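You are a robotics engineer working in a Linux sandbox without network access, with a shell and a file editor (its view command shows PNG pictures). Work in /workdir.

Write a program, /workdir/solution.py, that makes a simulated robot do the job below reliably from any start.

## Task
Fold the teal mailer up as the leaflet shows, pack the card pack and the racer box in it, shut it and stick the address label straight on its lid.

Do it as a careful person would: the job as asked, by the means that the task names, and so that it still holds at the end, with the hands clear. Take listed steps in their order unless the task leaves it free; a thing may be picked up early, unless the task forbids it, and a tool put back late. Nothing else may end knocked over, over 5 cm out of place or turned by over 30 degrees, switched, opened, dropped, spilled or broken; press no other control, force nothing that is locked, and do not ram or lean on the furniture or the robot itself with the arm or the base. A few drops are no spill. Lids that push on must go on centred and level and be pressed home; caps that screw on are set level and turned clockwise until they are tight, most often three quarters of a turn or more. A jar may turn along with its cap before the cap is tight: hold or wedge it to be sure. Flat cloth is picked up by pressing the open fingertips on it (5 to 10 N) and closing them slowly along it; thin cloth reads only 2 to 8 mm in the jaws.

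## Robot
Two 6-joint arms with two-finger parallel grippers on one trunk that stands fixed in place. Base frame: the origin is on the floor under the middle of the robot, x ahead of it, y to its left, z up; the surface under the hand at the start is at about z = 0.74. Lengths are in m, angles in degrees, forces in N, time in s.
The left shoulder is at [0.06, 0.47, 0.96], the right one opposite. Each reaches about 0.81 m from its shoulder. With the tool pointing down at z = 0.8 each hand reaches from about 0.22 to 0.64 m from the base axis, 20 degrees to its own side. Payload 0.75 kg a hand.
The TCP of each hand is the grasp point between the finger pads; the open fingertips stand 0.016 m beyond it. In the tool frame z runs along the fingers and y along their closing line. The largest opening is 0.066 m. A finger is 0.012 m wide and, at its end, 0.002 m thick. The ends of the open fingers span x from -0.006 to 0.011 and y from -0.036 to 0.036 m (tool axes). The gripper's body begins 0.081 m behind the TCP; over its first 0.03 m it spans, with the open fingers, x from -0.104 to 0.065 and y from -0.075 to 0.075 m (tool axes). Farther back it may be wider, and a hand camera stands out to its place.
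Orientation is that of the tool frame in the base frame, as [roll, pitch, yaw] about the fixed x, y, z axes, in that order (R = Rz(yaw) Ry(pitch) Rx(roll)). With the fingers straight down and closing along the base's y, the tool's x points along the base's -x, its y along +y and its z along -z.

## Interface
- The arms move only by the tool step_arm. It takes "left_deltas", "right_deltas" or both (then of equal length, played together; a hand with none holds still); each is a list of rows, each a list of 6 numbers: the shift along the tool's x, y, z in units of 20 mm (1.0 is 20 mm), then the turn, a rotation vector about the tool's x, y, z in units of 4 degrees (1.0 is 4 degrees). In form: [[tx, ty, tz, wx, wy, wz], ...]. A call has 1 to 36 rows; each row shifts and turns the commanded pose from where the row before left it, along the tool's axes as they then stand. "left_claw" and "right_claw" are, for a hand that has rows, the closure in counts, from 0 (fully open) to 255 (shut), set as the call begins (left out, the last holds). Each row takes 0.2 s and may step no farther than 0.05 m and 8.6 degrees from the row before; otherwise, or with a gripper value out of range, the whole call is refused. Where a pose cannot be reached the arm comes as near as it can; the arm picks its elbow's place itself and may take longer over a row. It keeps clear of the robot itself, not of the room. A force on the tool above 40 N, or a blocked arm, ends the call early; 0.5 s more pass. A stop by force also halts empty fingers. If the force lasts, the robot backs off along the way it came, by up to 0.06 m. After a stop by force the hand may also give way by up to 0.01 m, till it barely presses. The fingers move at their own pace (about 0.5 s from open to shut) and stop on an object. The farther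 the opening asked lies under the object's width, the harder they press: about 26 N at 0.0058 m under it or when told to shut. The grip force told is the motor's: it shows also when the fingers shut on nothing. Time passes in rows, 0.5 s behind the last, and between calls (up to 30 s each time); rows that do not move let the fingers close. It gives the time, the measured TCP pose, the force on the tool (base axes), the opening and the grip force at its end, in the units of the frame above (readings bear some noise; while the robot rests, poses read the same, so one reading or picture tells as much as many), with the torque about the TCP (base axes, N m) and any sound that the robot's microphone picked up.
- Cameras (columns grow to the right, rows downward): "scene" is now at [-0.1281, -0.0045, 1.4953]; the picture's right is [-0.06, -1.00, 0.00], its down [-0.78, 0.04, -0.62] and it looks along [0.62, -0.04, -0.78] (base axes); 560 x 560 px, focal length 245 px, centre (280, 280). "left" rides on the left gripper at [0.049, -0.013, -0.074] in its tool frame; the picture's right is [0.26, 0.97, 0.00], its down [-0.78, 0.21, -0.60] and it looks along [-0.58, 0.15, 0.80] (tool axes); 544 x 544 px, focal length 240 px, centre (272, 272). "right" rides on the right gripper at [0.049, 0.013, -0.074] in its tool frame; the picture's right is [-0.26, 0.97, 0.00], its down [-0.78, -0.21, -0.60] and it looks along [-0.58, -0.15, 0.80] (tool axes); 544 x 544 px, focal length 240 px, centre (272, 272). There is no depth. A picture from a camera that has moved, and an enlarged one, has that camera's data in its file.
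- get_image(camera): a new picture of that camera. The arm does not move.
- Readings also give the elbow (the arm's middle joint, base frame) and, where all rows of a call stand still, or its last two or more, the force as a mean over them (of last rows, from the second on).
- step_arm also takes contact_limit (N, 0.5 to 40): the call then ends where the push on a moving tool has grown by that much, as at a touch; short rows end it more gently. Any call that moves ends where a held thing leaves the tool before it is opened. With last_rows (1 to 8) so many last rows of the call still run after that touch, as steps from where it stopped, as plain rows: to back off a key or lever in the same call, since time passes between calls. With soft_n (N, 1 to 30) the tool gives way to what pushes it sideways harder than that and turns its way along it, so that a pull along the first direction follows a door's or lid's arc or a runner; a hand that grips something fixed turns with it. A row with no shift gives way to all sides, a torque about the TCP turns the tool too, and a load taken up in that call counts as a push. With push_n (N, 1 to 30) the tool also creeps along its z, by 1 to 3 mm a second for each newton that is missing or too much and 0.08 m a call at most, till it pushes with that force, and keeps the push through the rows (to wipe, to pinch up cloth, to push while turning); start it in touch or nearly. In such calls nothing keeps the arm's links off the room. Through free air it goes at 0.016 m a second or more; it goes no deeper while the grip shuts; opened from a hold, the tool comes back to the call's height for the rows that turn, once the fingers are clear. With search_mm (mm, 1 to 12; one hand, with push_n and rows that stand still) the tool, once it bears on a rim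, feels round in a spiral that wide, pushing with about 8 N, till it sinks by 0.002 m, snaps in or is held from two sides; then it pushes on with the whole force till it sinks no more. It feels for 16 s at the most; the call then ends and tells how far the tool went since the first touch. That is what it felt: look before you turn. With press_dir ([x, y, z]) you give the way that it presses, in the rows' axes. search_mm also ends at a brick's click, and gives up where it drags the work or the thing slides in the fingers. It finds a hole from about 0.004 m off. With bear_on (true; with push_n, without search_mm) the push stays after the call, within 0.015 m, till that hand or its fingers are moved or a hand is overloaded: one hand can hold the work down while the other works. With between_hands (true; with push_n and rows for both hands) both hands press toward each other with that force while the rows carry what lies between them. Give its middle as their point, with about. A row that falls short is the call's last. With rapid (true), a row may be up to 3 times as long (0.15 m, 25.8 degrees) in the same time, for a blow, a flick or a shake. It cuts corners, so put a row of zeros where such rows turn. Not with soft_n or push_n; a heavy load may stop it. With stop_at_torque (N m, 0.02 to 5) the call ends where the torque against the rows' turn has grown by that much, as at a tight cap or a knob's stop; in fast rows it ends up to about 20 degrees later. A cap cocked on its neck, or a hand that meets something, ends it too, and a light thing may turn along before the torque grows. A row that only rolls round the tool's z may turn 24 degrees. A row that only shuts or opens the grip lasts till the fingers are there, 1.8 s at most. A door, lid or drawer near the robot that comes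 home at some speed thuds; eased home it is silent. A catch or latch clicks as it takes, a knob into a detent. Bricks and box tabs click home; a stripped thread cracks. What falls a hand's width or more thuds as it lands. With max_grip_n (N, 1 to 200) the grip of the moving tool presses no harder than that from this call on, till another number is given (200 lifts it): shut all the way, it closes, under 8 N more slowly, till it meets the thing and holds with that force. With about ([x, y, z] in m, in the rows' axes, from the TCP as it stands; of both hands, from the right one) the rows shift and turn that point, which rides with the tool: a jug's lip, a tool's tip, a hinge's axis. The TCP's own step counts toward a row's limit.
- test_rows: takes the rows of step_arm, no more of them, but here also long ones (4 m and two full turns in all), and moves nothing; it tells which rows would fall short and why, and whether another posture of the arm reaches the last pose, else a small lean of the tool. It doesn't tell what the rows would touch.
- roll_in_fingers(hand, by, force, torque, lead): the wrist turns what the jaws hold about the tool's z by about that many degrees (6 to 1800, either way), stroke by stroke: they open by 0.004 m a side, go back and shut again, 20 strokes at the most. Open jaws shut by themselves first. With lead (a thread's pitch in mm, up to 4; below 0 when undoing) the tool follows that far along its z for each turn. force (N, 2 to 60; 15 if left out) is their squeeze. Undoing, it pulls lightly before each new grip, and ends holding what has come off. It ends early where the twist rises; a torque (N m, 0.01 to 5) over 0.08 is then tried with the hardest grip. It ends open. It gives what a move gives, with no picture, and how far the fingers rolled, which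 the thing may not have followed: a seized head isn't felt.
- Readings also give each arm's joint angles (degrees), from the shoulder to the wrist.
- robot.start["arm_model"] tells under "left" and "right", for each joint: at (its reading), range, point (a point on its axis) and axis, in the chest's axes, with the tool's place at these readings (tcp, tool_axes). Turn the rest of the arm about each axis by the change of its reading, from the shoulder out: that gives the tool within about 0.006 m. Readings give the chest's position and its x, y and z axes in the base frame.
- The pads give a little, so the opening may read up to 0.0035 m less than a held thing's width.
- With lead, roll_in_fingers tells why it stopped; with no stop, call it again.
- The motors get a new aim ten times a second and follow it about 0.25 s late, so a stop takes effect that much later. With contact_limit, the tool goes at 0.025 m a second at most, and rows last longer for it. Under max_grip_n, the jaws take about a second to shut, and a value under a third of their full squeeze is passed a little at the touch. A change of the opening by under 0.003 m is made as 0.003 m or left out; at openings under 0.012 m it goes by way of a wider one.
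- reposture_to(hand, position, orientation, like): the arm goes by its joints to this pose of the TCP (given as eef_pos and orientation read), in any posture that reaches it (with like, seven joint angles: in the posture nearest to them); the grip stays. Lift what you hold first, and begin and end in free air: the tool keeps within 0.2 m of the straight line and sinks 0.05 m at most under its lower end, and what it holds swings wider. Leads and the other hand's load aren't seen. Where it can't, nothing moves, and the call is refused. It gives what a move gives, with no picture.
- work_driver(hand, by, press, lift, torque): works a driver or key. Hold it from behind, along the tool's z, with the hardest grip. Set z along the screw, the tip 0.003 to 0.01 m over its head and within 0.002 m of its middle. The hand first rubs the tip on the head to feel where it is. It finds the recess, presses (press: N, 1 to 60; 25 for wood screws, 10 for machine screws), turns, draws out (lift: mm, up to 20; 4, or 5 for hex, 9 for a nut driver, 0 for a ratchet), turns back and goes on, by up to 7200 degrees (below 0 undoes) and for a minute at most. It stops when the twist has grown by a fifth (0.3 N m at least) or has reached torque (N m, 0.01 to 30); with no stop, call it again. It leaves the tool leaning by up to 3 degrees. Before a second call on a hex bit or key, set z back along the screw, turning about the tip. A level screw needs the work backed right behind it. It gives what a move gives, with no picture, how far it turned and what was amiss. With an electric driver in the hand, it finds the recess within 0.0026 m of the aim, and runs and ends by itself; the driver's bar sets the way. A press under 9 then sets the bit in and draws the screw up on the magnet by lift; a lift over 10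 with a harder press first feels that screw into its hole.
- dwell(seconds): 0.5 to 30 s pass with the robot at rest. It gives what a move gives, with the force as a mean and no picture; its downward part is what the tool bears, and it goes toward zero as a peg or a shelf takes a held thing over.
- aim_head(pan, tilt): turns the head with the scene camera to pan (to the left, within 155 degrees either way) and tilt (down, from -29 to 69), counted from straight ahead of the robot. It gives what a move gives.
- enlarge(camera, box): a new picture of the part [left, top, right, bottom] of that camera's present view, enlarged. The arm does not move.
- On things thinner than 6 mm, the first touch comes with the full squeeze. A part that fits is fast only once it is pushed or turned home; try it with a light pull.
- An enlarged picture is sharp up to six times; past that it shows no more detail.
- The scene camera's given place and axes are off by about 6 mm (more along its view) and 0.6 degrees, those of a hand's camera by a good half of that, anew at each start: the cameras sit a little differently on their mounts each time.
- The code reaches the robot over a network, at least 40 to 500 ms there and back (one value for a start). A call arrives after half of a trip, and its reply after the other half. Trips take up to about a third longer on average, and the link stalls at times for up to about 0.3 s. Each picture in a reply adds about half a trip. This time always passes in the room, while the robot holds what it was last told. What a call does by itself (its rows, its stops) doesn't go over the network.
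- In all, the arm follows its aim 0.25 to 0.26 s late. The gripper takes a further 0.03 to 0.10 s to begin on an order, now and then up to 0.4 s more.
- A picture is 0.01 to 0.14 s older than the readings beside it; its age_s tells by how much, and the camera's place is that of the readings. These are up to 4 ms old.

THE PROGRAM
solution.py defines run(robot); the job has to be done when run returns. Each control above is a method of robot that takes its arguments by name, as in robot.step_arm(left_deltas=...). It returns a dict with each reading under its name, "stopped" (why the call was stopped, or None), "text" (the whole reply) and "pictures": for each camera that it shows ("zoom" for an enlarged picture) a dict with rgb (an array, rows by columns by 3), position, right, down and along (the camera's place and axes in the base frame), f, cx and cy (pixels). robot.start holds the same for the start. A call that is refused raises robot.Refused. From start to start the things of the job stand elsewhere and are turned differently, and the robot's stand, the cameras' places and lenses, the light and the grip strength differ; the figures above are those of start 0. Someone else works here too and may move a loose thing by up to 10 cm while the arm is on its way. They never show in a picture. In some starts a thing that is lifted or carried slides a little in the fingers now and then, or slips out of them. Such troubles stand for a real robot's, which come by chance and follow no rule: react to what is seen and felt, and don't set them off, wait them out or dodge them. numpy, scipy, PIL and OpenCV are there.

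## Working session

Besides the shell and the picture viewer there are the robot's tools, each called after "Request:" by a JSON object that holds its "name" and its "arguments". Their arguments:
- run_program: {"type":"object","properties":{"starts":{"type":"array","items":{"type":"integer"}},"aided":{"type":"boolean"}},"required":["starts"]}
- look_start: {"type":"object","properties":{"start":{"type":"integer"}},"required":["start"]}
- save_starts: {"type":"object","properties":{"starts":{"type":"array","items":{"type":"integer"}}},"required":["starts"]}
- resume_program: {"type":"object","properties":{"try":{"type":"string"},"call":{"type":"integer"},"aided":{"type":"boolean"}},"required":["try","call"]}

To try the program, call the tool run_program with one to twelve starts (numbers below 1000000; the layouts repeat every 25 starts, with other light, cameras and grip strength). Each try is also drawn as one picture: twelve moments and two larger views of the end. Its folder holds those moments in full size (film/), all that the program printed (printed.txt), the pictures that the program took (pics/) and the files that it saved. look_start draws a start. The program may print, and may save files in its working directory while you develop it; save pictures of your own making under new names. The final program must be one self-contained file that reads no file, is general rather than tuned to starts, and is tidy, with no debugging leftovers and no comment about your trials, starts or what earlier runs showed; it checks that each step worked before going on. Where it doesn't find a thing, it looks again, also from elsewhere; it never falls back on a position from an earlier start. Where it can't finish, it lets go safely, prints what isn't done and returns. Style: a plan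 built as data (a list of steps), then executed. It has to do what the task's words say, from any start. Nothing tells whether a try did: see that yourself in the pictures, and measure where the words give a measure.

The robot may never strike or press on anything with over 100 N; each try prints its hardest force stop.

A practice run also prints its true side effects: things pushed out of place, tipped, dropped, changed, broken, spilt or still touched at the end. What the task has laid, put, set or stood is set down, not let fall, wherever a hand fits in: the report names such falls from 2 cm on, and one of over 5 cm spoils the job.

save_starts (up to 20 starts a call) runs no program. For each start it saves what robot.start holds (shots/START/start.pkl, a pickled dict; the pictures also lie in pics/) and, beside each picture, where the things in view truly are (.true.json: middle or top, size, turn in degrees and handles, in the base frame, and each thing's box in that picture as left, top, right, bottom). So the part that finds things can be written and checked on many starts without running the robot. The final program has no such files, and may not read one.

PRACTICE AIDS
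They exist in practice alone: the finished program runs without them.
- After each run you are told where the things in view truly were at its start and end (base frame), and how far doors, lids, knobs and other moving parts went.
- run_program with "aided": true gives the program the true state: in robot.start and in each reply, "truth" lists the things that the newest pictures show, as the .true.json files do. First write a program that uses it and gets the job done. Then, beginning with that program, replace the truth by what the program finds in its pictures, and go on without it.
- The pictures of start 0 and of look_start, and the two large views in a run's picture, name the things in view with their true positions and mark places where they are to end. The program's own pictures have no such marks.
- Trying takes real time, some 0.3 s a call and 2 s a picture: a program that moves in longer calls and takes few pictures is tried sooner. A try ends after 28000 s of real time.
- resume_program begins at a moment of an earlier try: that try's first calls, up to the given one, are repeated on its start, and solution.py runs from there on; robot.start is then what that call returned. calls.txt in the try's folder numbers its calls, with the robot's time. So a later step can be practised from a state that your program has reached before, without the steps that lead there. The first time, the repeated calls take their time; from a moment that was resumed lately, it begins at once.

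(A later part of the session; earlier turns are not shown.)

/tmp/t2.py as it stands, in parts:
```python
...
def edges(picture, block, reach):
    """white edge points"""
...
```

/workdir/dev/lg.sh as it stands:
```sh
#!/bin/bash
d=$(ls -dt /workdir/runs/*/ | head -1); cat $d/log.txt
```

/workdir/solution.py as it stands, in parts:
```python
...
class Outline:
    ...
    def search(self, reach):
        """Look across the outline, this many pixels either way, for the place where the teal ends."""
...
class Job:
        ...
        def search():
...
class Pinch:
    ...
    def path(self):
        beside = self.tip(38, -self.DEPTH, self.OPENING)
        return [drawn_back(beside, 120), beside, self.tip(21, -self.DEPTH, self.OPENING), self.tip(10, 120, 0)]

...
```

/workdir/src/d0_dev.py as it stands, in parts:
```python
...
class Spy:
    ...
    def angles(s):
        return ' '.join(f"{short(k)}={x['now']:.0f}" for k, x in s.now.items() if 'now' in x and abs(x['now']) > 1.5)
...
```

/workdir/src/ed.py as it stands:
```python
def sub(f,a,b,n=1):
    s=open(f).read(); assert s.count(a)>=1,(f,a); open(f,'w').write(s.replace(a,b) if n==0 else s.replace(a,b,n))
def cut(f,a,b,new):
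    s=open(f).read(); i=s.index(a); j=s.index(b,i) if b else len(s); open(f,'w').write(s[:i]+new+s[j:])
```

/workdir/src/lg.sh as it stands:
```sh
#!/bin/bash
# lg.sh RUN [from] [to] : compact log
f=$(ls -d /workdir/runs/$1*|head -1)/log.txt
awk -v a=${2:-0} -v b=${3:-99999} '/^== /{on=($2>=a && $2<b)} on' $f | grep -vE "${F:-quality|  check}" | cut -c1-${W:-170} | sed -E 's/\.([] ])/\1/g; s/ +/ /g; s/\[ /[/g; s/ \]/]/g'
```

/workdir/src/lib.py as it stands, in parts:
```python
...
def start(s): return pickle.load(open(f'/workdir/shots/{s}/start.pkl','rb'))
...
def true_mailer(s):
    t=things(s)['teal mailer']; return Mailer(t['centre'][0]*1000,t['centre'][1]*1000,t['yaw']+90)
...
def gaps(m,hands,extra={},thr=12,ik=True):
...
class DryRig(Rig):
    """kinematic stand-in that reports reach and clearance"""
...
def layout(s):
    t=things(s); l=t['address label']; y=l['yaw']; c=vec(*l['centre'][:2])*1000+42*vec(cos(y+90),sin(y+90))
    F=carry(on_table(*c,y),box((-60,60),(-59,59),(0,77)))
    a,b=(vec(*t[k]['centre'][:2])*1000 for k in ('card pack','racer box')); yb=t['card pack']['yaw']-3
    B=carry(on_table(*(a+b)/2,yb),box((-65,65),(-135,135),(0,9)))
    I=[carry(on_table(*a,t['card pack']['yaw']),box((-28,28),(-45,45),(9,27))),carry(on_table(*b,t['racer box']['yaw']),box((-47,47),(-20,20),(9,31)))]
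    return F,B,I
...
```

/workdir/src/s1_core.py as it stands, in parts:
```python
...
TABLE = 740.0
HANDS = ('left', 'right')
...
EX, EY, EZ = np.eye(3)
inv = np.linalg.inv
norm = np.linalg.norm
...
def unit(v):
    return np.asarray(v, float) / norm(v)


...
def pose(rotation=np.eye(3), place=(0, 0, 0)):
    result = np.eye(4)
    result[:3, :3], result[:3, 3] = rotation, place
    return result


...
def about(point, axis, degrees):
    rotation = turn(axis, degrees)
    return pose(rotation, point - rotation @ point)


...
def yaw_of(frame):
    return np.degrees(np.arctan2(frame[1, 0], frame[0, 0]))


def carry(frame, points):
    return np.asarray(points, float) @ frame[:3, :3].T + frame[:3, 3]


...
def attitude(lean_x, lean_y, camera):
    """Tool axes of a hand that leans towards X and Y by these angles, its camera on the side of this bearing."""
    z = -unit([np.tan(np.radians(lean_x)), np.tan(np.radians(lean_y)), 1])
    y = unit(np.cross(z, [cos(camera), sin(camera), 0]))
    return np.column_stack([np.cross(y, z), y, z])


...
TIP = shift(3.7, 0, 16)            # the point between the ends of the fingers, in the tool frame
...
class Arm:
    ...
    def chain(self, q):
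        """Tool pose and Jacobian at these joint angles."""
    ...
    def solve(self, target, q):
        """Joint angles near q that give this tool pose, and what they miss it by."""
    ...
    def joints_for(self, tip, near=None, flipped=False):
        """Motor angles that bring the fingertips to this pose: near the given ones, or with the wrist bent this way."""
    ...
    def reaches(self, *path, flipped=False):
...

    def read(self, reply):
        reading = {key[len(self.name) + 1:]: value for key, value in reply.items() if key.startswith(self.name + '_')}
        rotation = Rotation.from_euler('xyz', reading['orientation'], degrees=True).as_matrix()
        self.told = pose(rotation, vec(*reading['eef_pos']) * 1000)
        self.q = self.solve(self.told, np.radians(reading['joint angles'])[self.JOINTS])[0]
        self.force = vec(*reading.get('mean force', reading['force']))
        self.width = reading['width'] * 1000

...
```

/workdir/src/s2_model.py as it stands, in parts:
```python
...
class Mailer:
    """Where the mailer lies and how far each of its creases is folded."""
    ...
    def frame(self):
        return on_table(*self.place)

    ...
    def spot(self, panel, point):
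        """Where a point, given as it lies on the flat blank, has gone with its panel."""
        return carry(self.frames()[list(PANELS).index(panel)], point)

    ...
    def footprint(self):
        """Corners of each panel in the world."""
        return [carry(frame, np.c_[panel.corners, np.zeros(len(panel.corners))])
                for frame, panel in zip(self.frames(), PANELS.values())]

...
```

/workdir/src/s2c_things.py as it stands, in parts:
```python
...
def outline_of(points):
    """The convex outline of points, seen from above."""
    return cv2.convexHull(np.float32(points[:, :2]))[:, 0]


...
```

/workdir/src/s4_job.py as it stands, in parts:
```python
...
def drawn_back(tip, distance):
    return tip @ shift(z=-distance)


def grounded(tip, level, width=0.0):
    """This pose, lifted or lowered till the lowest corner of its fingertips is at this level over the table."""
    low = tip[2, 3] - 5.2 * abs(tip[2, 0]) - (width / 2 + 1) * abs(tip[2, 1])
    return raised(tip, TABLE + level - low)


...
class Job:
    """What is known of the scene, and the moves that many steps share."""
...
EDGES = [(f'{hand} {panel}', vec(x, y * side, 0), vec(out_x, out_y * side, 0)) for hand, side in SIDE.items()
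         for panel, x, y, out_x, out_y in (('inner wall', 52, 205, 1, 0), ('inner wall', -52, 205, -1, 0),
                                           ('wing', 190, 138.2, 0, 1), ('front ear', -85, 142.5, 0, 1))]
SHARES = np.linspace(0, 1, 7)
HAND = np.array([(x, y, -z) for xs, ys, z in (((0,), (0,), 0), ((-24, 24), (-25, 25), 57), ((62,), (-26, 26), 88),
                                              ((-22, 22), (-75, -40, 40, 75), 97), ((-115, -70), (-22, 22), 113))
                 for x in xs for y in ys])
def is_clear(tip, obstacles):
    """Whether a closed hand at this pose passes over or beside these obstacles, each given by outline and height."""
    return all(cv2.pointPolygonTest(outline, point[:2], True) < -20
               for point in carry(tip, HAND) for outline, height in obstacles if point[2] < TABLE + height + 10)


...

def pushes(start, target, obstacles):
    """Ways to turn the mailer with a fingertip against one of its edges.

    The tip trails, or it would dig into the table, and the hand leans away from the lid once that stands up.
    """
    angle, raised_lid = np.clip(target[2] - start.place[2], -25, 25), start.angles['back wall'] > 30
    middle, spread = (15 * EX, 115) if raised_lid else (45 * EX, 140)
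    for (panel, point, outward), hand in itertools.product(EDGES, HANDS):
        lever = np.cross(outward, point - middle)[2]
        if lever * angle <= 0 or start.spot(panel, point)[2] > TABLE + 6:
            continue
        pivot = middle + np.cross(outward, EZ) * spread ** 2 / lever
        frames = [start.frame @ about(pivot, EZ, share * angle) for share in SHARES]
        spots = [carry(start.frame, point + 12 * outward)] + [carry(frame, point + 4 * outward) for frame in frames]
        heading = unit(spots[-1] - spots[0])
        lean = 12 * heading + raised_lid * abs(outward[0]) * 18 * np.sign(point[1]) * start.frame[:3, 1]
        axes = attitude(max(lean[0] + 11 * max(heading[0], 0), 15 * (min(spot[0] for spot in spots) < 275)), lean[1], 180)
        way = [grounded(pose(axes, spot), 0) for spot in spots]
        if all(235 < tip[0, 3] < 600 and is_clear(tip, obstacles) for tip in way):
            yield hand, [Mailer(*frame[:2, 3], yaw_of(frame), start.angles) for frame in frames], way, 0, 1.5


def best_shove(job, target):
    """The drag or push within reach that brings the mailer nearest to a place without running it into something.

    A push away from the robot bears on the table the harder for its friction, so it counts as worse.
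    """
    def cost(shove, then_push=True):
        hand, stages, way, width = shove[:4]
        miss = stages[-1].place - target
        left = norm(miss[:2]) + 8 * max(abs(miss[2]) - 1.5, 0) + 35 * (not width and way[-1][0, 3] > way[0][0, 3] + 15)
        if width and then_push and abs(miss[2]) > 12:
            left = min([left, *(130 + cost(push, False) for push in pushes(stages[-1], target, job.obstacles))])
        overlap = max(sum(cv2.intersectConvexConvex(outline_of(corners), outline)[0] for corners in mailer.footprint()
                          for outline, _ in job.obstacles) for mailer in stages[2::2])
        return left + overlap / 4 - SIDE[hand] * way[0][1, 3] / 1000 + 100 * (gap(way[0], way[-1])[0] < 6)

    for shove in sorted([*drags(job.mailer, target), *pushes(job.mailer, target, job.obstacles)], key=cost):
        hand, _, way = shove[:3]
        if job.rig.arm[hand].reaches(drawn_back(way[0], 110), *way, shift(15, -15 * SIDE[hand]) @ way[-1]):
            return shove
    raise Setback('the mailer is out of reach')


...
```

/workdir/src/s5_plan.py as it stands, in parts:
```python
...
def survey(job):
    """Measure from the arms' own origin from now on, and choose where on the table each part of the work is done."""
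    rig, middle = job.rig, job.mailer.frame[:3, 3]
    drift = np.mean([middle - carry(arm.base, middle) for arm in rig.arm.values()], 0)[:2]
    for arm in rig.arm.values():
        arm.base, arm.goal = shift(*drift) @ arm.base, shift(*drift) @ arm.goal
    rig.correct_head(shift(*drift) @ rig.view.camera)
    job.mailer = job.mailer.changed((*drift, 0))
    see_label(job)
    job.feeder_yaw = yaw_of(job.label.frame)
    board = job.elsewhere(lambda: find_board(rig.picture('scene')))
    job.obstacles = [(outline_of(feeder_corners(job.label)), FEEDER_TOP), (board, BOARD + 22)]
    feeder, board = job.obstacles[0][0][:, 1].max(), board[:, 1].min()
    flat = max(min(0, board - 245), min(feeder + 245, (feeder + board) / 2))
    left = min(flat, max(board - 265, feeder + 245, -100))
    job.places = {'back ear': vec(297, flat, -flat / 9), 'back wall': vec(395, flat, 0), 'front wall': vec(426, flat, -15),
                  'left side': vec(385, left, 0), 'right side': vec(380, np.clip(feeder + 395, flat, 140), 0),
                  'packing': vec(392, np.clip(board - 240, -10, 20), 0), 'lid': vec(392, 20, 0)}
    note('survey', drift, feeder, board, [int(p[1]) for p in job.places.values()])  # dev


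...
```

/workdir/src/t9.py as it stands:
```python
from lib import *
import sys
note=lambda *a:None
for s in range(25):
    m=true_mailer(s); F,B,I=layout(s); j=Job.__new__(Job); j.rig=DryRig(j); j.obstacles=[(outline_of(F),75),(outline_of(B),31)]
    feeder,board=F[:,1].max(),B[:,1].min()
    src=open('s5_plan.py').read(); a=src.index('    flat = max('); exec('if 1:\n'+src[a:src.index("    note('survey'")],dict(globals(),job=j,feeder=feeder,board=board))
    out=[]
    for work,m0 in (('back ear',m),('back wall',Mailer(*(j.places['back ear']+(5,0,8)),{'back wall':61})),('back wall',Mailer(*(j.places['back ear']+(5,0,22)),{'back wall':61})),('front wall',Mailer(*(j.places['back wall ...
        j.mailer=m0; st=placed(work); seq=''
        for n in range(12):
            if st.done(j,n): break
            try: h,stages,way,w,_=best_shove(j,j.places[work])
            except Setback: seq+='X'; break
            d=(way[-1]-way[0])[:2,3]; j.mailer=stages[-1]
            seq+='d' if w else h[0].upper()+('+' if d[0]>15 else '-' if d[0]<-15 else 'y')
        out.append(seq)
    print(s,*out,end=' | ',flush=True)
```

```bash
cd /workdir/src; for s in 36 64 69; do echo "--- $s"; W=150 ./lg.sh 091_start$s | awk '/== .*front wall #|== .*back wall #/{on=1} /raise the left front/{on=0} on' | grep -E "^== |shove|STOP|look|behind" | tail -n +4 | head -32; grep survey /workdir/runs/091_start$s/log.txt; done
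```

```text
--- 36
 shove right 66.0 [277 -26 744] [395 0 3]
 behind [15 -10.06] [0.45 1.06 -0.23]
look 190 [397 3 5] [-1 -1 -0] bw=62 lbe=7
== 190 t332 r337 fold the back wall #0.0
look 222 [383 9 -4] [-1 -1 0] bw=91 lbe=7 rbe=-25
== 222 t397 r414 slide the mailer into place for the front wall #0.0
 shove right 0 [288 -140 741] [388 37 -15]
STOP 225 stopped in row 5 (right hand): the force on the tool passed its limit at 40 N (the readings are from after the
look 235 [385 10 -3] [-2 -1 -0] bw=92 lbe=7 rbe=-25
== 235 t414 r428 slide the mailer into place for the front wall #1.0
 shove right 0 [292 -140 741] [390 40 -15]
 behind [-10.92 7.53] [-4.1 -0.43 -0.46]
look 250 [428 30 -24] [-2 -1 0] bw=93/135 lbe=-3? rbe=-26
== 250 t438 r458 slide the mailer into place for the front wall #2.0
 shove left 0 [413 206 740] [421 9 -15]
 behind [-2.71 -1.34] [-0.41 -1.74 0.13]
look 265 [423 9 -16] [-1 -1 -0] bw=91 rbe=-26
== 299 t516 r543 fold the front wall #0.0
look 326 [439 13 -7] [-1 -1 -0] fw=90 bw=88 lfe=6 rfe=-19 rbe=-26
== 326 t581 r614 slide the mailer into place for the left side #0.0
look 345 [385 -18 0] [-1 -1 0] fw=89 bw=87 lfe=6 rfe=-19 rbe=-26
== 345 t614 r644 fold the left ears in #0.0
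look 373 [384 -18 -0] [-1 -1 -0] fw=90 bw=82 lfe=85 lbe=84 rfe=-19 rbe=-26
== 373 t673 r723 roll the left side wall over the ears till its tabs click #0.0
STOP 408 stopped in row 4 (left hand): the held thing left the tool; the commanded pose is now the measured one
look 433 [385 -18 -1] [-1 -1 -1] low=89 lwt=90/82 liw=90/98 rfe=-19 rbe=-27
== 433 t765 r876 press the left side wall home #0.0
look 445 [385 -17 -1] [-1 -1 -1] low=89 rfe=-19 rbe=-27
== 445 t780 r893 slide the mailer into place for the right side #0.0
look 464 [381 120 -0] [-0 -1 -0] low=89 rfe=-19 rbe=-26?
== 464 t814 r929 fold the right ears in #0.0
look 490 [383 120 -0] [-0 -1 -0] low=89 rfe=80 rbe=84
survey [1.62 9.18] -274.1169 248.0 [0, 0, 0, -17, 120, 8, 20]
--- 64
 shove right 66.0 [285 -63 744] [395 -41 9]
 behind [15 -11.28] [0.66 -1.45 -0.87]
look 191 [394 -36 10] [0 2 -1] bw=60 lbe=9
== 191 t318 r325 slide the mailer into place for the back wall #1.0
 shove right 0 [494 -226 740] [382 -35 0]
 behind [-3.54 2.05] [0.84 1.22 -0.99]
look 206 [380 -31 0] [1 1 0] bw=60 lbe=8?
== 206 t339 r348 slide the mailer into place for the back wall #2.0
 shove right 66.0 [358 -46 744] [395 -41 0]
 behind [11.21 -7] [7.3 -6.11 -0.74]
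look 222 [390 -35 1] [0 2 -0] bw=60 lbe=8
== 222 t362 r372 fold the back wall #0.0
look 255 [381 -31 -6] [1 1 0] bw=92 lbe=5 rbe=-29
== 255 t425 r443 slide the mailer into place for the front wall #0.0
 shove right 0 [281 -176 741] [385 -7 -15]
STOP 263 stopped in row 6 (right hand): the force on the tool passed its limit at 40 N (the readings are from after the
look 273 [427 -24 -13] [1 1 -1] bw=92/104 lbe=0? rbe=-29
== 273 t447 r468 slide the mailer into place for the front wall #1.0
 shove right 66.0 [402 -34 745] [426 -41 -13]
 behind [6.31 -3.4] [4.65 -3.99 -0.53]
look 289 [424 -35 -12] [0 1 0] bw=89 rbe=-29
== 321 t521 r551 fold the front wall #0.0
look 348 [440 -32 -3] [1 1 -1] fw=90 bw=88 lfe=6 liw=5/0 rfe=-19 rbe=-29
== 348 t585 r624 slide the mailer into place for the left side #0.0
look 367 [386 -61 -0] [1 1 -0] fw=89 bw=88 lfe=5 rfe=-21 rbe=-29
== 367 t617 r654 fold the left ears in #0.0
look 394 [385 -62 -1] [0 1 -1] fw=90 bw=82 lfe=89/83 lbe=85 rfe=-21 rbe=-29
== 394 t672 r731 roll the left side wall over the ears till its tabs click #0.0
STOP 425 stopped in row 4 (left hand): the held thing left the tool; the commanded pose is now the measured one
look 456 [389 -63 -1] [0 1 -0] low=89 lwt=90/82 liw=90/97 rfe=-21 rbe=-30
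== 456 t760 r879 press the left side wall home #0.0
look 471 [389 -60 -1] [1 1 -1] low=89 rfe=-21 rbe=-30
survey [ 0.77 -9.08] -355.94586 204.0 [-41, -41, -41, -61, 39, -10, 20]
--- 69
 shove right 66.0 [274 -87 744] [395 -73 4]
 behind [15 -11.29] [4.9 -5.61 -0.11]
look 210 [394 -68 3] [1 -2 -1] bw=62 lbe=7
== 210 t418 r413 fold the back wall #0.0
look 243 [382 -62 -4] [0 -2 0] bw=93 lbe=6 rbe=-28
== 243 t486 r495 slide the mailer into place for the front wall #0.0
 shove right 66.0 [359 -75 745] [426 -73 -4]
 behind [15 -11.21] [-7.49 5.95 -0.27]
look 259 [433 -74 1] [0 -2 -0] bw=89 lbe=6 rbe=-28
== 259 t515 r524 slide the mailer into place for the front wall #1.0
 shove right 0 [350 -230 740] [438 -34 -15]
 behind [-1.74 1.12] [-1.4 0.82 -0.83]
look 273 [440 -32 -12] [-0 -2 -0] bw=88 lbe=5? rbe=-28
== 273 t540 r547 slide the mailer into place for the front wall #2.0
 shove right 66.0 [415 -42 745] [426 -73 -12]
 behind [5.72 -3.06] [5.39 -3.07 -0.06]
look 289 [429 -60 -11] [-0 -2 -1] bw=86 lbe=5 rbe=-29
== 289 t568 r572 slide the mailer into place for the front wall #3.0
 shove right 66.0 [404 -70 745] [426 -73 -11]
 behind [4.5 -2.78] [3.97 -2.98 0.27]
look 305 [425 -68 -10] [0 -2 -0] bw=85 lbe=5 rbe=-29
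== 305 t596 r597 slide the mailer into place for the front wall #4.0
 shove right 0 [314 -205 740] [428 -56 -15]
STOP 314 stopped in row 2 (right hand): the force on the tool passed its limit at 40 N (the readings are from after the
look 324 [425 -68 -10] [0 -2 -0] bw=85 lbe=6? rbe=-29
== 358 t681 r685 fold the front wall #0.0
look 385 [439 -67 -3] [1 -2 -0] fw=90 bw=85 lfe=4 lbe=6 rfe=-20 rbe=-28
== 385 t750 r770 slide the mailer into place for the left side #0.0
look 404 [386 -79 -0] [-0 -1 -0] fw=89 bw=85 lfe=4 lbe=7? liw=5/0 rfe=-20 rbe=-28
== 404 t784 r808 fold the left ears in #0.0
look 431 [385 -80 -1] [-1 -2 -1] fw=90 bw=83 lfe=81 lbe=84 rfe=-20 rbe=-28
== 431 t844 r890 roll the left side wall over the ears till its tabs click #0.0
survey [-0.12 -6.26] -326.40933 172.0 [-73, -73, -73, -81, 68, -10, 20]
```

```bash
cd /workdir/src; sed -n 128,150p s1_core.py; grep -n "def attitude" -A8 s1_core.py; cat > t12.py <<'EOF'
import os,glob,re,pickle,sys
os.environ['OFFLINE']='1'
import numpy as np
rows=[]
for d in sorted(glob.glob('/workdir/runs/08[5-8]*')+glob.glob('/workdir/runs/09[01]*')):
    if not os.path.exists(d+'/log.txt'): continue
    L=open(d+'/log.txt').read().split('\n== ')
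    G=None
    for blk in L:
        m=re.search(r'shove (\w+) 0 \[(.*?)\]',blk)
        if not m: continue
        if G is None:
            G={}; exec(compile(open(d+'/solution.py').read(),'s','exec'),G); G['note']=lambda *a:None
        n=int(blk.split()[0]); job=G['restore'](open(f'{d}/ck_{n}.pkl','rb').read(),None)
        work=re.search(r'place for the (.*?) #',blk)[1]
        hand,stages,way,w,N=G['best_shove'](job,job.places[work]); a=job.rig.arm[hand]
        out=[]
        for tip in (way[0],way[-1]):
            q=a.joints_for(tip); fr,J=a.chain(q); J=J[:3]+np.cross(J[3:].T,fr[:3,2]*G['TIP'][2,3]).T; C=J/a.STIFFNESS@J.T
            h=(way[-1]-way[0])[:3,3]; h/=np.linalg.norm(h); out.append(C[2]@h/C[2,2])
        mv=re.search(r'behind \[(.*?)\]',blk)
        rows.append((out[0],f"{os.path.basename(d)} {n} {hand[0]} {way[0][:2,3].round()} h {h[:2].round(1)} lean {(-np.degrees(np.arcsin(way[0][:2,2]))).round()} rho {np.round(out,2)} {'STOP' if 'STOP' in blk else ''} {mv and np.round(np.array(mv[1].split(),float))}"))
for r in sorted(rows)[::-1][:48]: print(r[1])
print(len(rows), [r[1] for r in sorted(rows)[::-1][48:] if 'STOP' in r[1]])
EOF
OMP_NUM_THREADS=1 timeout 550 python3 t12.py
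```

```text
# ---------------------------------------------------------------- arms

TIP = shift(3.7, 0, 16)            # the point between the ends of the fingers, in the tool frame
OPEN = 66.0


class Arm:
    """One arm: its kinematics, the errors found in them, and the lag that friction gives its joints."""

    JOINTS = [0, 1, 3, 4, 5, 6]
    STIFFNESS = vec(110, 190, 170, 30, 60, 15) * 1000
    SAG = vec(0, 2.35, 1.3, 6, 3, 0)              # degrees for each metre that the hand's weight hangs out
    PLAY = vec(0.17, 0.01, -0.03, 0.15, 0.17, 0.19)
    EASY = np.radians([45, 15, 80, 0, 70, 0])

    def __init__(self, name, start):
        model = {key: np.array(value, float) for key, value in start['arm_model'][name].items()
                 if key in ('at', 'range', 'point', 'axis', 'tcp', 'tool_axes')}
        chest = vec(*start['chest position'])
        self.name = name
        self.zero = np.radians(model['at'][self.JOINTS])
123:def attitude(lean_x, lean_y, camera):
124-    """Tool axes of a hand that leans towards X and Y by these angles, its camera on the side of this bearing."""
125-    z = -unit([np.tan(np.radians(lean_x)), np.tan(np.radians(lean_y)), 1])
126-    y = unit(np.cross(z, [cos(camera), sin(camera), 0]))
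127-    return np.column_stack([np.cross(y, z), y, z])
128-
129-
130-# ---------------------------------------------------------------- arms
131-
085_start41 80 r [ 347. -279.] h [0.9 0.5] lean [10.  6.] rho [0.72 0.52]  [1. 1.]
090_start53 243 l [346. 212.] h [1. 0.] lean [14. 18.] rho [0.58 0.55]  [14.  7.]
090_start52 178 l [339. 196.] h [1.  0.1] lean [13. 18.] rho [0.56 0.53]  [15.  7.]
090_start45 216 l [357. 221.] h [1. 0.] lean [14. 18.] rho [0.56 0.53]  [15.  7.]
090_start36 231 l [340. 215.] h [1.  0.1] lean [13. 18.] rho [0.55 0.52]  [15.  9.]
090_start43 256 l [359. 195.] h [1. 0.] lean [14. 17.] rho [0.54 0.52]  [15.  7.]
090_start43 223 l [351. 196.] h [1. 0.] lean [14. 18.] rho [0.54 0.52] STOP None
090_start43 241 l [354. 196.] h [1. 0.] lean [14. 18.] rho [0.54 0.51] STOP None
085_start32 185 l [348. 208.] h [1. 0.] lean [12.  1.] rho [0.51 0.51]  [14.  5.]
090_start58 232 l [342. 177.] h [1.  0.1] lean [13. 18.] rho [0.51 0.49]  [10.  5.]
090_start46 216 l [338. 178.] h [1. 0.] lean [14. 18.] rho [0.48 0.46]  [15.  8.]
090_start49 408 l [340. 179.] h [1.  0.1] lean [12. 18.] rho [0.48 0.46] STOP None
090_start49 390 l [340. 179.] h [1.  0.1] lean [12. 18.] rho [0.48 0.46] STOP None
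090_start49 460 l [340. 179.] h [1.  0.1] lean [12. 18.] rho [0.48 0.46] STOP None
090_start49 443 l [340. 179.] h [1.  0.1] lean [12. 18.] rho [0.48 0.46] STOP None
090_start49 426 l [340. 179.] h [1.  0.1] lean [12. 18.] rho [0.48 0.46] STOP None
090_start49 357 l [322. 179.] h [1.  0.1] lean [11. 19.] rho [0.47 0.46] STOP None
090_start49 339 l [322. 179.] h [1.  0.1] lean [11. 19.] rho [0.47 0.46] STOP None
090_start49 307 l [322. 179.] h [1.  0.1] lean [11. 19.] rho [0.47 0.46] STOP None
090_start49 324 l [322. 179.] h [1.  0.1] lean [11. 19.] rho [0.47 0.46] STOP None
090_start49 374 l [322. 179.] h [1.  0.1] lean [11. 19.] rho [0.47 0.46] STOP None
090_start49 289 l [322. 179.] h [1.  0.1] lean [11. 19.] rho [0.47 0.46] STOP None
085_start27 188 l [331. 190.] h [1.  0.1] lean [12.  1.] rho [0.47 0.47]  [15.  7.]
090_start49 271 l [317. 179.] h [1.  0.1] lean [11. 19.] rho [0.47 0.46] STOP None
085_start41 260 l [351. 188.] h [1. 0.] lean [12.  0.] rho [0.47 0.46]  [11.  6.]
091_start54 209 r [ 278. -179.] h [-0.3  1. ] lean [15. 11.] rho [0.46 0.5 ]  [-10.  12.]
085_start34 216 l [351. 183.] h [1. 0.] lean [12.  0.] rho [0.46 0.46]  [10.  5.]
090_start50 237 l [347. 191.] h [1. 0.] lean [14. 17.] rho [0.46 0.45]  [14.  6.]
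090_start50 219 l [342. 192.] h [1. 0.] lean [14. 18.] rho [0.46 0.45] STOP None
085_start29 199 l [349. 178.] h [1. 0.] lean [12.  1.] rho [0.46 0.45]  [12.  6.]
091_start57 194 r [ 285. -138.] h [-0.3  1. ] lean [15. 11.] rho [0.44 0.46]  [-8.  5.]
085_start33 248 l [344. 172.] h [1.  0.1] lean [12.  1.] rho [0.44 0.44]  [13.  7.]
091_start60 247 r [ 320. -200.] h [-0.2  1. ] lean [-0. 12.] rho [0.43 0.45]  [-0.  4.]
091_start55 202 r [ 281. -134.] h [-0.3  1. ] lean [15. 11.] rho [0.43 0.45]  [-13.  13.]
091_start69 305 r [ 314. -205.] h [-0.2  1. ] lean [-0. 12.] rho [0.41 0.43] STOP None
090_start45 154 l [300. 200.] h [1.  0.3] lean [ 8. 21.] rho [0.41 0.45]  [13.  6.]
091_start36 222 r [ 288. -140.] h [-0.3  0.9] lean [15. 11.] rho [0.38 0.42] STOP None
091_start36 235 r [ 292. -140.] h [-0.3  0.9] lean [15. 11.] rho [0.37 0.41]  [-11.   8.]
090_start49 204 l [305. 168.] h [1.  0.3] lean [ 9. 21.] rho [0.36 0.39] STOP None
090_start49 222 l [305. 168.] h [1.  0.3] lean [ 9. 21.] rho [0.36 0.39] STOP None
090_start49 188 l [305. 168.] h [1.  0.3] lean [ 9. 21.] rho [0.36 0.39] STOP None
090_start49 170 l [305. 168.] h [1.  0.3] lean [ 9. 21.] rho [0.36 0.39] STOP None
091_start64 255 r [ 281. -176.] h [-0.3  1. ] lean [15. 11.] rho [0.34 0.4 ] STOP None
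091_start49 217 r [ 293. -177.] h [-0.3  0.9] lean [15. 11.] rho [0.34 0.4 ]  [-15.  14.]
085_start37 243 l [346. 118.] h [1.  0.1] lean [12.  1.] rho [0.33 0.33]  [15. 11.]
090_start43 160 l [281. 171.] h [0.9 0.4] lean [ 6. 22.] rho [0.32 0.41]  [13.  7.]
091_start56 242 r [ 278. -183.] h [-0.3  1. ] lean [15. 11.] rho [0.3  0.36]  [-12.  14.]
085_start41 200 l [312. 172.] h [1.  0.3] lean [12.  3.] rho [0.3  0.33]  [11.  5.]
127 []
```

```bash
cd /workdir/src; mkdir -p old/r091; cp s[0-9]*.py d0_dev.py old/r091/; cat > /tmp/e.py <<'EOF'
from ed import *
sub('s1_core.py','''    def read(self, reply):''','''    def digs_in(self, tip, heading):
        """Whether friction on a fingertip that slides this way over the table would bend the arm down and jam it."""
        jacobian = self.chain(self.solve(inv(self.base) @ tip @ inv(TIP), self.EASY)[0])[1][:3]
        give = jacobian[2] / self.STIFFNESS @ jacobian.T
        return give @ unit(heading) > 0.24 * give[2]

    def read(self, reply):''')
sub('s4_job.py','''    """The drag or push within reach that brings the mailer nearest to a place without running it into something.

    A push away from the robot bears on the table the harder for its friction, so it counts as worse.
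    """
''','''    """The drag or push within reach that brings the mailer nearest to a place without jamming or running it into something."""
''')
sub('s4_job.py','''        left = norm(miss[:2]) + 8 * max(abs(miss[2]) - 1.5, 0) + 35 * (not width and way[-1][0, 3] > way[0][0, 3] + 15)
''','''        left = norm(miss[:2]) + 8 * max(abs(miss[2]) - 1.5, 0)
        left += JAM * (not width and job.rig.arm[hand].digs_in(way[0], (way[-1] - way[0])[:3, 3]))
''')
sub('s4_job.py','SHARES = np.linspace(0, 1, 7)\n','SHARES = np.linspace(0, 1, 7)\nJAM = 70\n')
EOF
PYTHONPATH=. python3 /tmp/e.py
sed -i "s/d=(way\[-1\]-way\[0\])\[:2,3\]; j.mailer=stages\[-1\]/d=(way[-1]-way[0])[:2,3]; j.mailer=stages[-1]; dg=j.rig.arm[h].digs_in(way[0],(way[-1]-way[0])[:3,3])/; s/else 'y')$/else 'y')+'!'*int(dg)/" t9.py; sed -i "s/^note=lambda \*a:None/note=lambda *a:None; JAM=float(sys.argv[1])/" t9.py
(OMP_NUM_THREADS=1 python3 t9.py 40 > /tmp/a40 2>&1 &) ; OMP_NUM_THREADS=1 timeout 560 python3 t9.py 70; echo; sleep 3; cat /tmp/a40
```

```text
0 R-d dR-d R-d dL+!d | 1 R-R-d dR- R-d R-d | 2 dL-d dR-d dR-d dR-!d | 3 L-dL-d dR- dR-d dL+!d | 4 d dR-d dL+d dL+!d | 5 R-R-d dR- R-d R-d | 6 R-R-d dR-d R-d R-d | 7 L-d dR-d dL+d dL+!d | 8 dR-d dR-d R-d R-d | 9 L-d dR-d ddR-d dddddddddd | 10 L-d dL+d dL+dL+ dR-!d | 11 R-d dR-d dL+d dR-!d | 12 d dR-d dR-R-d dR-d | 13 d dR- ddR-d dL+!d | 14 R-dR-d dR-d dR-d dR-d | 15 dL-L- dR-d dR-d dR-d | 16 dL-L-d dR-d dR-d dR-d | 17 d dR-d dL+d dL+!d | 18 R-d dR-d ddR-d dR-!d | 19 dL-L-dL-d ddR-d ddR-dR- dL+!d | 20 L-d dR- dL+d dR-d | 21 R-d dR-d dR-d dL+!d | 22 dL-L-d dL+d ddR-d dR-!d | 23 R-d dR-d dL+d dL+!d | 24 R-d dR-d dR-d dR-d | 
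0 R-d dR-d R-d dL+!d | 1 R-R-d dR- R-d R-d | 2 dL-d dR-d dR-d dR-!d | 3 L-dL-d dR- dR-d dL+!d | 4 d dR-d dL+d dL+!d | 5 R-R-d dR- R-d R-d | 6 R-R-d dR-d R-d R-d | 7 L-d dR-d dL+d dL+!d | 8 dR-d dR-d R-d R-d | /workdir/src/s1_core.py:60: RuntimeWarning: invalid value encountered in divide
  return np.asarray(v, float) / norm(v)
9 L-d dR-d ddR-d dddddddddd | 10 L-d dL+d dL+dL+ dR-!d | 11 R-d dR-d dL+d dR-!d | 12 d dR-d dR-R-d dR-d | 13 d dR- ddR-d dL+!d | 14 R-dR-d dR-d dR-d dR-d | 15 dL-L- dR-d dR-d dR-d | 16 dL-L-d dR-d dR-d dR-d | 17 d dR-d dL+d dL+!d | 18 R-d dR-d ddR-d dR-!d | 19 dL-L-dL-d ddR-d ddR-dR- dL+!d | 20 L-d dR- dL+d dR-d | 21 R-d dR-d dR-d dL+!d | 22 dL-L-d dL+d ddR-d dR-!d | 23 R-d dR-d dL+d dL+!d | 24 R-d dR-d dR-d dR-d | /workdir/src/s1_core.py:60: RuntimeWarning: invalid value encountered in divide
  return np.asarray(v, float) / norm(v)
```

```bash
cd /workdir/src; cat > t13.py <<'EOF'
from lib import *
import sys
note=lambda *a:None
for s in map(int,sys.argv[1:]):
    m=true_mailer(s); F,B,I=layout(s); j=Job.__new__(Job); j.rig=DryRig(j); j.obstacles=[(outline_of(F),75),(outline_of(B),31)]
    feeder,board=F[:,1].max(),B[:,1].min()
    src=open('s5_plan.py').read(); a=src.index('    flat = max('); exec('if 1:\n'+src[a:src.index("    note('survey'")],dict(globals(),job=j,feeder=feeder,board=board))
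    T=j.places['front wall']; print(s,'feeder',F[:,0].min().round(),F[:,0].max().round(),round(feeder),'board',round(board),T.round())
    for m0 in (Mailer(*(j.places['back wall']+(-8,0,-4)),{'back wall':91}),Mailer(*T[:2],-4,{'back wall':91})):
        free=[(h,w[0][:2,3].round().tolist()) for h,st,w,_,_ in pushes(m0,T,j.obstacles)]
        for h,st,w,_,_ in pushes(m0,T,[]):
            ov=max(sum(cv2.intersectConvexConvex(outline_of(c),o)[0] for c in mm.footprint() for o,_ in j.obstacles) for mm in st[2::2])
            if j.rig.arm[h].reaches(drawn_back(w[0],110),*w): print('   ',h[0],w[0][:2,3].round(),w[-1][:2,3].round(),'end',st[-1].place.round(),'clear',(h,w[0][:2,3].round().tolist()) in free,'dig',j.rig.arm[h].digs_in(w[0],(w[-1]-w[0])[:3,3]),'ov',round(ov))
        print()
EOF
OMP_NUM_THREADS=1 python3 t13.py 0 3 9 2 11
```

```text
0 feeder 311.0 448.0 -354 board 210 [426. -35. -15.]
    l [337. 174.] [399. 179.] end [400. -34. -15.] clear False dig True ov 0
    r [ 437. -244.] [ 376. -242.] end [375. -30. -15.] clear False dig False ov 0
    r [ 291. -183.] [ 272. -126.] end [392.  -7. -15.] clear True dig True ov 0

    l [376. 174.] [438. 179.] end [439. -34. -15.] clear True dig True ov 0
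    r [ 476. -244.] [ 415. -242.] end [414. -30. -15.] clear False dig False ov 0
    r [ 330. -183.] [ 311. -126.] end [431.  -7. -15.] clear True dig True ov 0

3 feeder 240.0 377.0 -289 board 266 [426.   0. -15.]
    l [337. 209.] [399. 213.] end [400.   1. -15.] clear True dig True ov 0
    r [ 437. -209.] [ 376. -208.] end [375.   5. -15.] clear False dig False ov 0
    r [ 291. -148.] [272. -92.] end [392.  28. -15.] clear True dig True ov 0

    l [376. 209.] [438. 213.] end [439.   1. -15.] clear True dig True ov 0
    r [ 476. -209.] [ 415. -208.] end [414.   5. -15.] clear False dig False ov 0
    r [ 330. -148.] [311. -92.] end [431.  28. -15.] clear True dig True ov 0

9 feeder 321.0 481.0 -347 board 211 [426. -34. -15.]
    l [337. 175.] [399. 179.] end [400. -33. -15.] clear False dig True ov 0
    r [ 437. -243.] [ 376. -242.] end [375. -29. -15.] clear False dig False ov 0
    r [ 291. -182.] [ 272. -126.] end [392.  -6. -15.] clear True dig True ov 126

    l [376. 175.] [438. 179.] end [439. -33. -15.] clear False dig True ov 0
    r [ 476. -243.] [ 415. -242.] end [414. -29. -15.] clear False dig False ov 0
    r [ 330. -182.] [ 311. -126.] end [431.  -6. -15.] clear True dig True ov 371

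2 feeder 231.0 357.0 -307 board 212 [426. -33. -15.]
    l [337. 176.] [399. 181.] end [400. -32. -15.] clear False dig True ov 0
    r [ 437. -242.] [ 376. -240.] end [375. -28. -15.] clear False dig False ov 0
    r [ 291. -181.] [ 272. -124.] end [392.  -5. -15.] clear True dig True ov 85

    l [376. 176.] [438. 181.] end [439. -32. -15.] clear False dig True ov 0
    r [ 476. -242.] [ 415. -240.] end [414. -28. -15.] clear False dig False ov 0
    r [ 330. -181.] [ 311. -124.] end [431.  -5. -15.] clear True dig True ov 112

11 feeder 282.0 444.0 -273 board 251 [426.   0. -15.]
    l [337. 209.] [399. 213.] end [400.   1. -15.] clear False dig True ov 0
    r [ 437. -209.] [ 376. -208.] end [375.   5. -15.] clear False dig False ov 0
    r [ 291. -148.] [272. -92.] end [392.  28. -15.] clear True dig True ov 0

    l [376. 209.] [438. 213.] end [439.   1. -15.] clear False dig True ov 0
    r [ 476. -209.] [ 415. -208.] end [414.   5. -15.] clear False dig False ov 0
    r [ 330. -148.] [311. -92.] end [431.  28. -15.] clear True dig True ov 0
```

```bash
cd /workdir/src; cat > /tmp/e.py <<'EOF'
from ed import *
cut('s4_job.py','def pushes(start','def best_shove','''def pushes(start, target, obstacles):
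    """Ways to turn the mailer with a fingertip against one of its edges.

    The tip trails, or it would dig into the table. The hand leans away from the lid once that stands up, or, where
    there is no room for that, it turns its narrow side to the lid.
    """
    angle, raised_lid = np.clip(target[2] - start.place[2], -25, 25), start.angles['back wall'] > 30
    middle, spread = (15 * EX, 115) if raised_lid else (45 * EX, 140)
    for (panel, point, outward), hand in itertools.product(EDGES, HANDS):
        lever, side = np.cross(outward, point - middle)[2], np.sign(point[1])
        if lever * angle <= 0 or start.spot(panel, point)[2] > TABLE + 6:
            continue
        pivot = middle + np.cross(outward, EZ) * spread ** 2 / lever
        frames = [start.frame @ about(pivot, EZ, share * angle) for share in SHARES]
        spots = [carry(start.frame, point + 12 * outward)] + [carry(frame, point + 4 * outward) for frame in frames]
        heading = unit(spots[-1] - spots[0])
        for away, camera in ((18, 180), (9, -90 * side)):
            lean = 12 * heading + raised_lid * abs(outward[0]) * away * side * start.frame[:3, 1]
            axes = attitude(max(lean[0] + 11 * max(heading[0], 0), 15 * (min(spot[0] for spot in spots) < 275) - 99 * 0), lean[1], camera)
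            way = [grounded(pose(axes, spot), 0) for spot in spots]
            if all(235 < tip[0, 3] < 600 and is_clear(tip, obstacles) for tip in way):
                yield hand, [Mailer(*frame[:2, 3], yaw_of(frame), start.angles) for frame in frames], way, 0, 1.5
                break


''')
sub('s4_job.py',' - 99 * 0','')
EOF
PYTHONPATH=. python3 /tmp/e.py; grep -n "axes = attitude(max" s4_job.py; cat > t13.py <<'EOF'
from lib import *
import sys
note=lambda *a:None
for s in map(int,sys.argv[1:]):
    m=true_mailer(s); F,B,I=layout(s); j=Job.__new__(Job); j.rig=DryRig(j); j.obstacles=[(outline_of(F),75),(outline_of(B),31)]
    feeder,board=F[:,1].max(),B[:,1].min()
    src=open('s5_plan.py').read(); a=src.index('    flat = max('); exec('if 1:\n'+src[a:src.index("    note('survey'")],dict(globals(),job=j,feeder=feeder,board=board))
    T=j.places['front wall']; print(s,'feeder',F[:,0].min().round(),F[:,0].max().round(),round(feeder),'board',round(board),T.round())
    for m0 in (Mailer(*(j.places['back wall']+(-8,0,-4)),{'back wall':91}),Mailer(*T[:2],-4,{'back wall':91}),Mailer(*T[:2],10,{'back wall':60})):
        for h,st,w,_,_ in pushes(m0,T,j.obstacles):
            if j.rig.arm[h].reaches(drawn_back(w[0],110),*w) and not j.rig.arm[h].digs_in(w[0],(w[-1]-w[0])[:3,3]):
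                g={}
                for mm,t in zip([st[0],st[0]]+st,[drawn_back(w[0],60)]+w):
                    for k,v in gaps(mm,{h:(t,0)},{'F':F,'B':B},thr=22).items():
                        if k[2]!='f' or k[-1] in 'FB': g[k]=min(g.get(k,99),v)
                print('   ',h[0],w[0][:2,3].round(),w[-1][:2,3].round(),'end',st[-1].place.round(),'x',w[0][:3,0].round(1),g)
EOF
OMP_NUM_THREADS=1 python3 t13.py 0 3 9 2 11 19 22
```

```text
292:            axes = attitude(max(lean[0] + 11 * max(heading[0], 0), 15 * (min(spot[0] for spot in spots) < 275)), lean[1], camera)
0 feeder 311.0 448.0 -354 board 210 [426. -35. -15.]
    r [ 437. -244.] [ 376. -242.] end [375. -30. -15.] x [0.  1.  0.2] {'r.d405-F': 18, 'r.cube-rw': 19}
    r [ 476. -244.] [ 415. -242.] end [414. -30. -15.] x [0.  1.  0.2] {'r.cube-rw': 19, 'r.d405-F': 18}
    l [327. 156.] [453. 183.] end [454. -29. -15.] x [ 0.1 -1.   0.2] {}
    r [ 525. -225.] [ 399. -240.] end [398. -27. -15.] x [0.  1.  0.2] {'r.d405-F': 15}
    r [ 369. -202.] [309. -91.] end [429.  29. -15.] x [-1.  0. -0.] {}
3 feeder 240.0 377.0 -289 board 266 [426.   0. -15.]
    r [ 437. -209.] [ 376. -208.] end [375.   5. -15.] x [0.  1.  0.2] {'r.cube-rw': 19, 'r.d405-F': 18}
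    r [ 476. -209.] [ 415. -208.] end [414.   5. -15.] x [0.  1.  0.2] {'r.cube-rw': 19}
    r [ 525. -191.] [ 399. -205.] end [398.   8. -15.] x [0.  1.  0.2] {'r.d405-F': 16}
    r [ 369. -167.] [309. -56.] end [429.  64. -15.] x [-1.  0. -0.] {}
9 feeder 321.0 481.0 -347 board 211 [426. -34. -15.]
    r [ 437. -243.] [ 376. -242.] end [375. -29. -15.] x [0.  1.  0.2] {'r.d405-F': 18, 'r.cube-rw': 19}
    r [ 476. -243.] [ 415. -242.] end [414. -29. -15.] x [0.  1.  0.2] {'r.d405-F': 18, 'r.cube-rw': 19}
    r [ 525. -225.] [ 399. -239.] end [398. -27. -15.] x [0.  1.  0.2] {'r.d405-F': 15}
    r [ 369. -201.] [309. -90.] end [429.  29. -15.] x [-1.  0. -0.] {}
2 feeder 231.0 357.0 -307 board 212 [426. -33. -15.]
    r [ 437. -242.] [ 376. -240.] end [375. -28. -15.] x [0.  1.  0.2] {'r.cube-rw': 19, 'r.d405-F': 18}
    r [ 476. -242.] [ 415. -240.] end [414. -28. -15.] x [0.  1.  0.2] {'r.cube-rw': 19}
    r [ 525. -224.] [ 399. -238.] end [398. -25. -15.] x [0.  1.  0.2] {}
    r [ 369. -200.] [309. -89.] end [429.  31. -15.] x [-1.  0. -0.] {}
11 feeder 282.0 444.0 -273 board 251 [426.   0. -15.]
    r [ 437. -209.] [ 376. -208.] end [375.   5. -15.] x [0.  1.  0.2] {'r.d405-F': 18, 'r.cube-rw': 19}
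    r [ 476. -209.] [ 415. -208.] end [414.   5. -15.] x [0.  1.  0.2] {'r.d405-F': 18, 'r.cube-rw': 19}
    r [ 525. -191.] [ 399. -205.] end [398.   8. -15.] x [0.  1.  0.2] {'r.d405-F': 15}
    r [ 369. -167.] [309. -56.] end [429.  64. -15.] x [-1.  0. -0.] {}
19 feeder 289.0 434.0 -324 board 167 [426. -78. -15.]
    r [ 476. -287.] [ 415. -286.] end [414. -73. -15.] x [0.  1.  0.2] {'r.cube-rw': 19, 'r.rail-F': 18, 'r.d405-F': 18, 'r.f--F': 18}
    r [ 525. -269.] [ 399. -283.] end [398. -70. -15.] x [0.  1.  0.2] {'r.rail-F': 16, 'r.d405-F': 15, 'r.f--F': 15}
    r [ 369. -245.] [ 309. -134.] end [429. -14. -15.] x [-1.  0. -0.] {}
22 feeder 335.0 489.0 -294 board 206 [426. -39. -15.]
    r [ 369. -206.] [309. -95.] end [429.  25. -15.] x [-1.  0. -0.] {}
```

```bash
cd /workdir/src; OMP_NUM_THREADS=1 timeout 560 python3 t9.py 70 2>/dev/null; echo; grep -n "^def lay_label" s4b_label.py
```

```text
0 R-d dR-d R-d R-d | 1 R-R-d dR- R-d R-d | 2 dL-d dR-d R-d R-d | 3 L-dL-d dR- R-d R-d | 4 d dR-d dR-d dR-d | 5 R-R-d dR- R-d R-d | 6 R-R-d dR-d R-d R-d | 7 L-d dR- R-d R-d | 8 dR-d dR-d R-d R-d | 9 L-d dR-d R-d R-d | 10 L-d R-d R-dR- R-d | 11 R-d dR- R-d R-d | 12 d R-d dR-R-d R-d | 13 d dR- R-d R-d | 14 R-dR-d dR-d R-d R-d | 15 dL-L- dR-d R-d R-d | 16 dL-L-d dR-d R-d R-d | 17 d dR- R-d R-d | 18 R-d dR-d R-d R-d | 19 dL-L-dL-d dR-d dL+R-d dR-d | 20 L-d dR- R-d R-d | 21 R-d dR-d R-d R-d | 22 dL-L-d dR-d R-d dR-!d | 23 R-d dR- R-d R-d | 24 R-d dR-d R-d R-d | 
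118:def lay_label(job):
```

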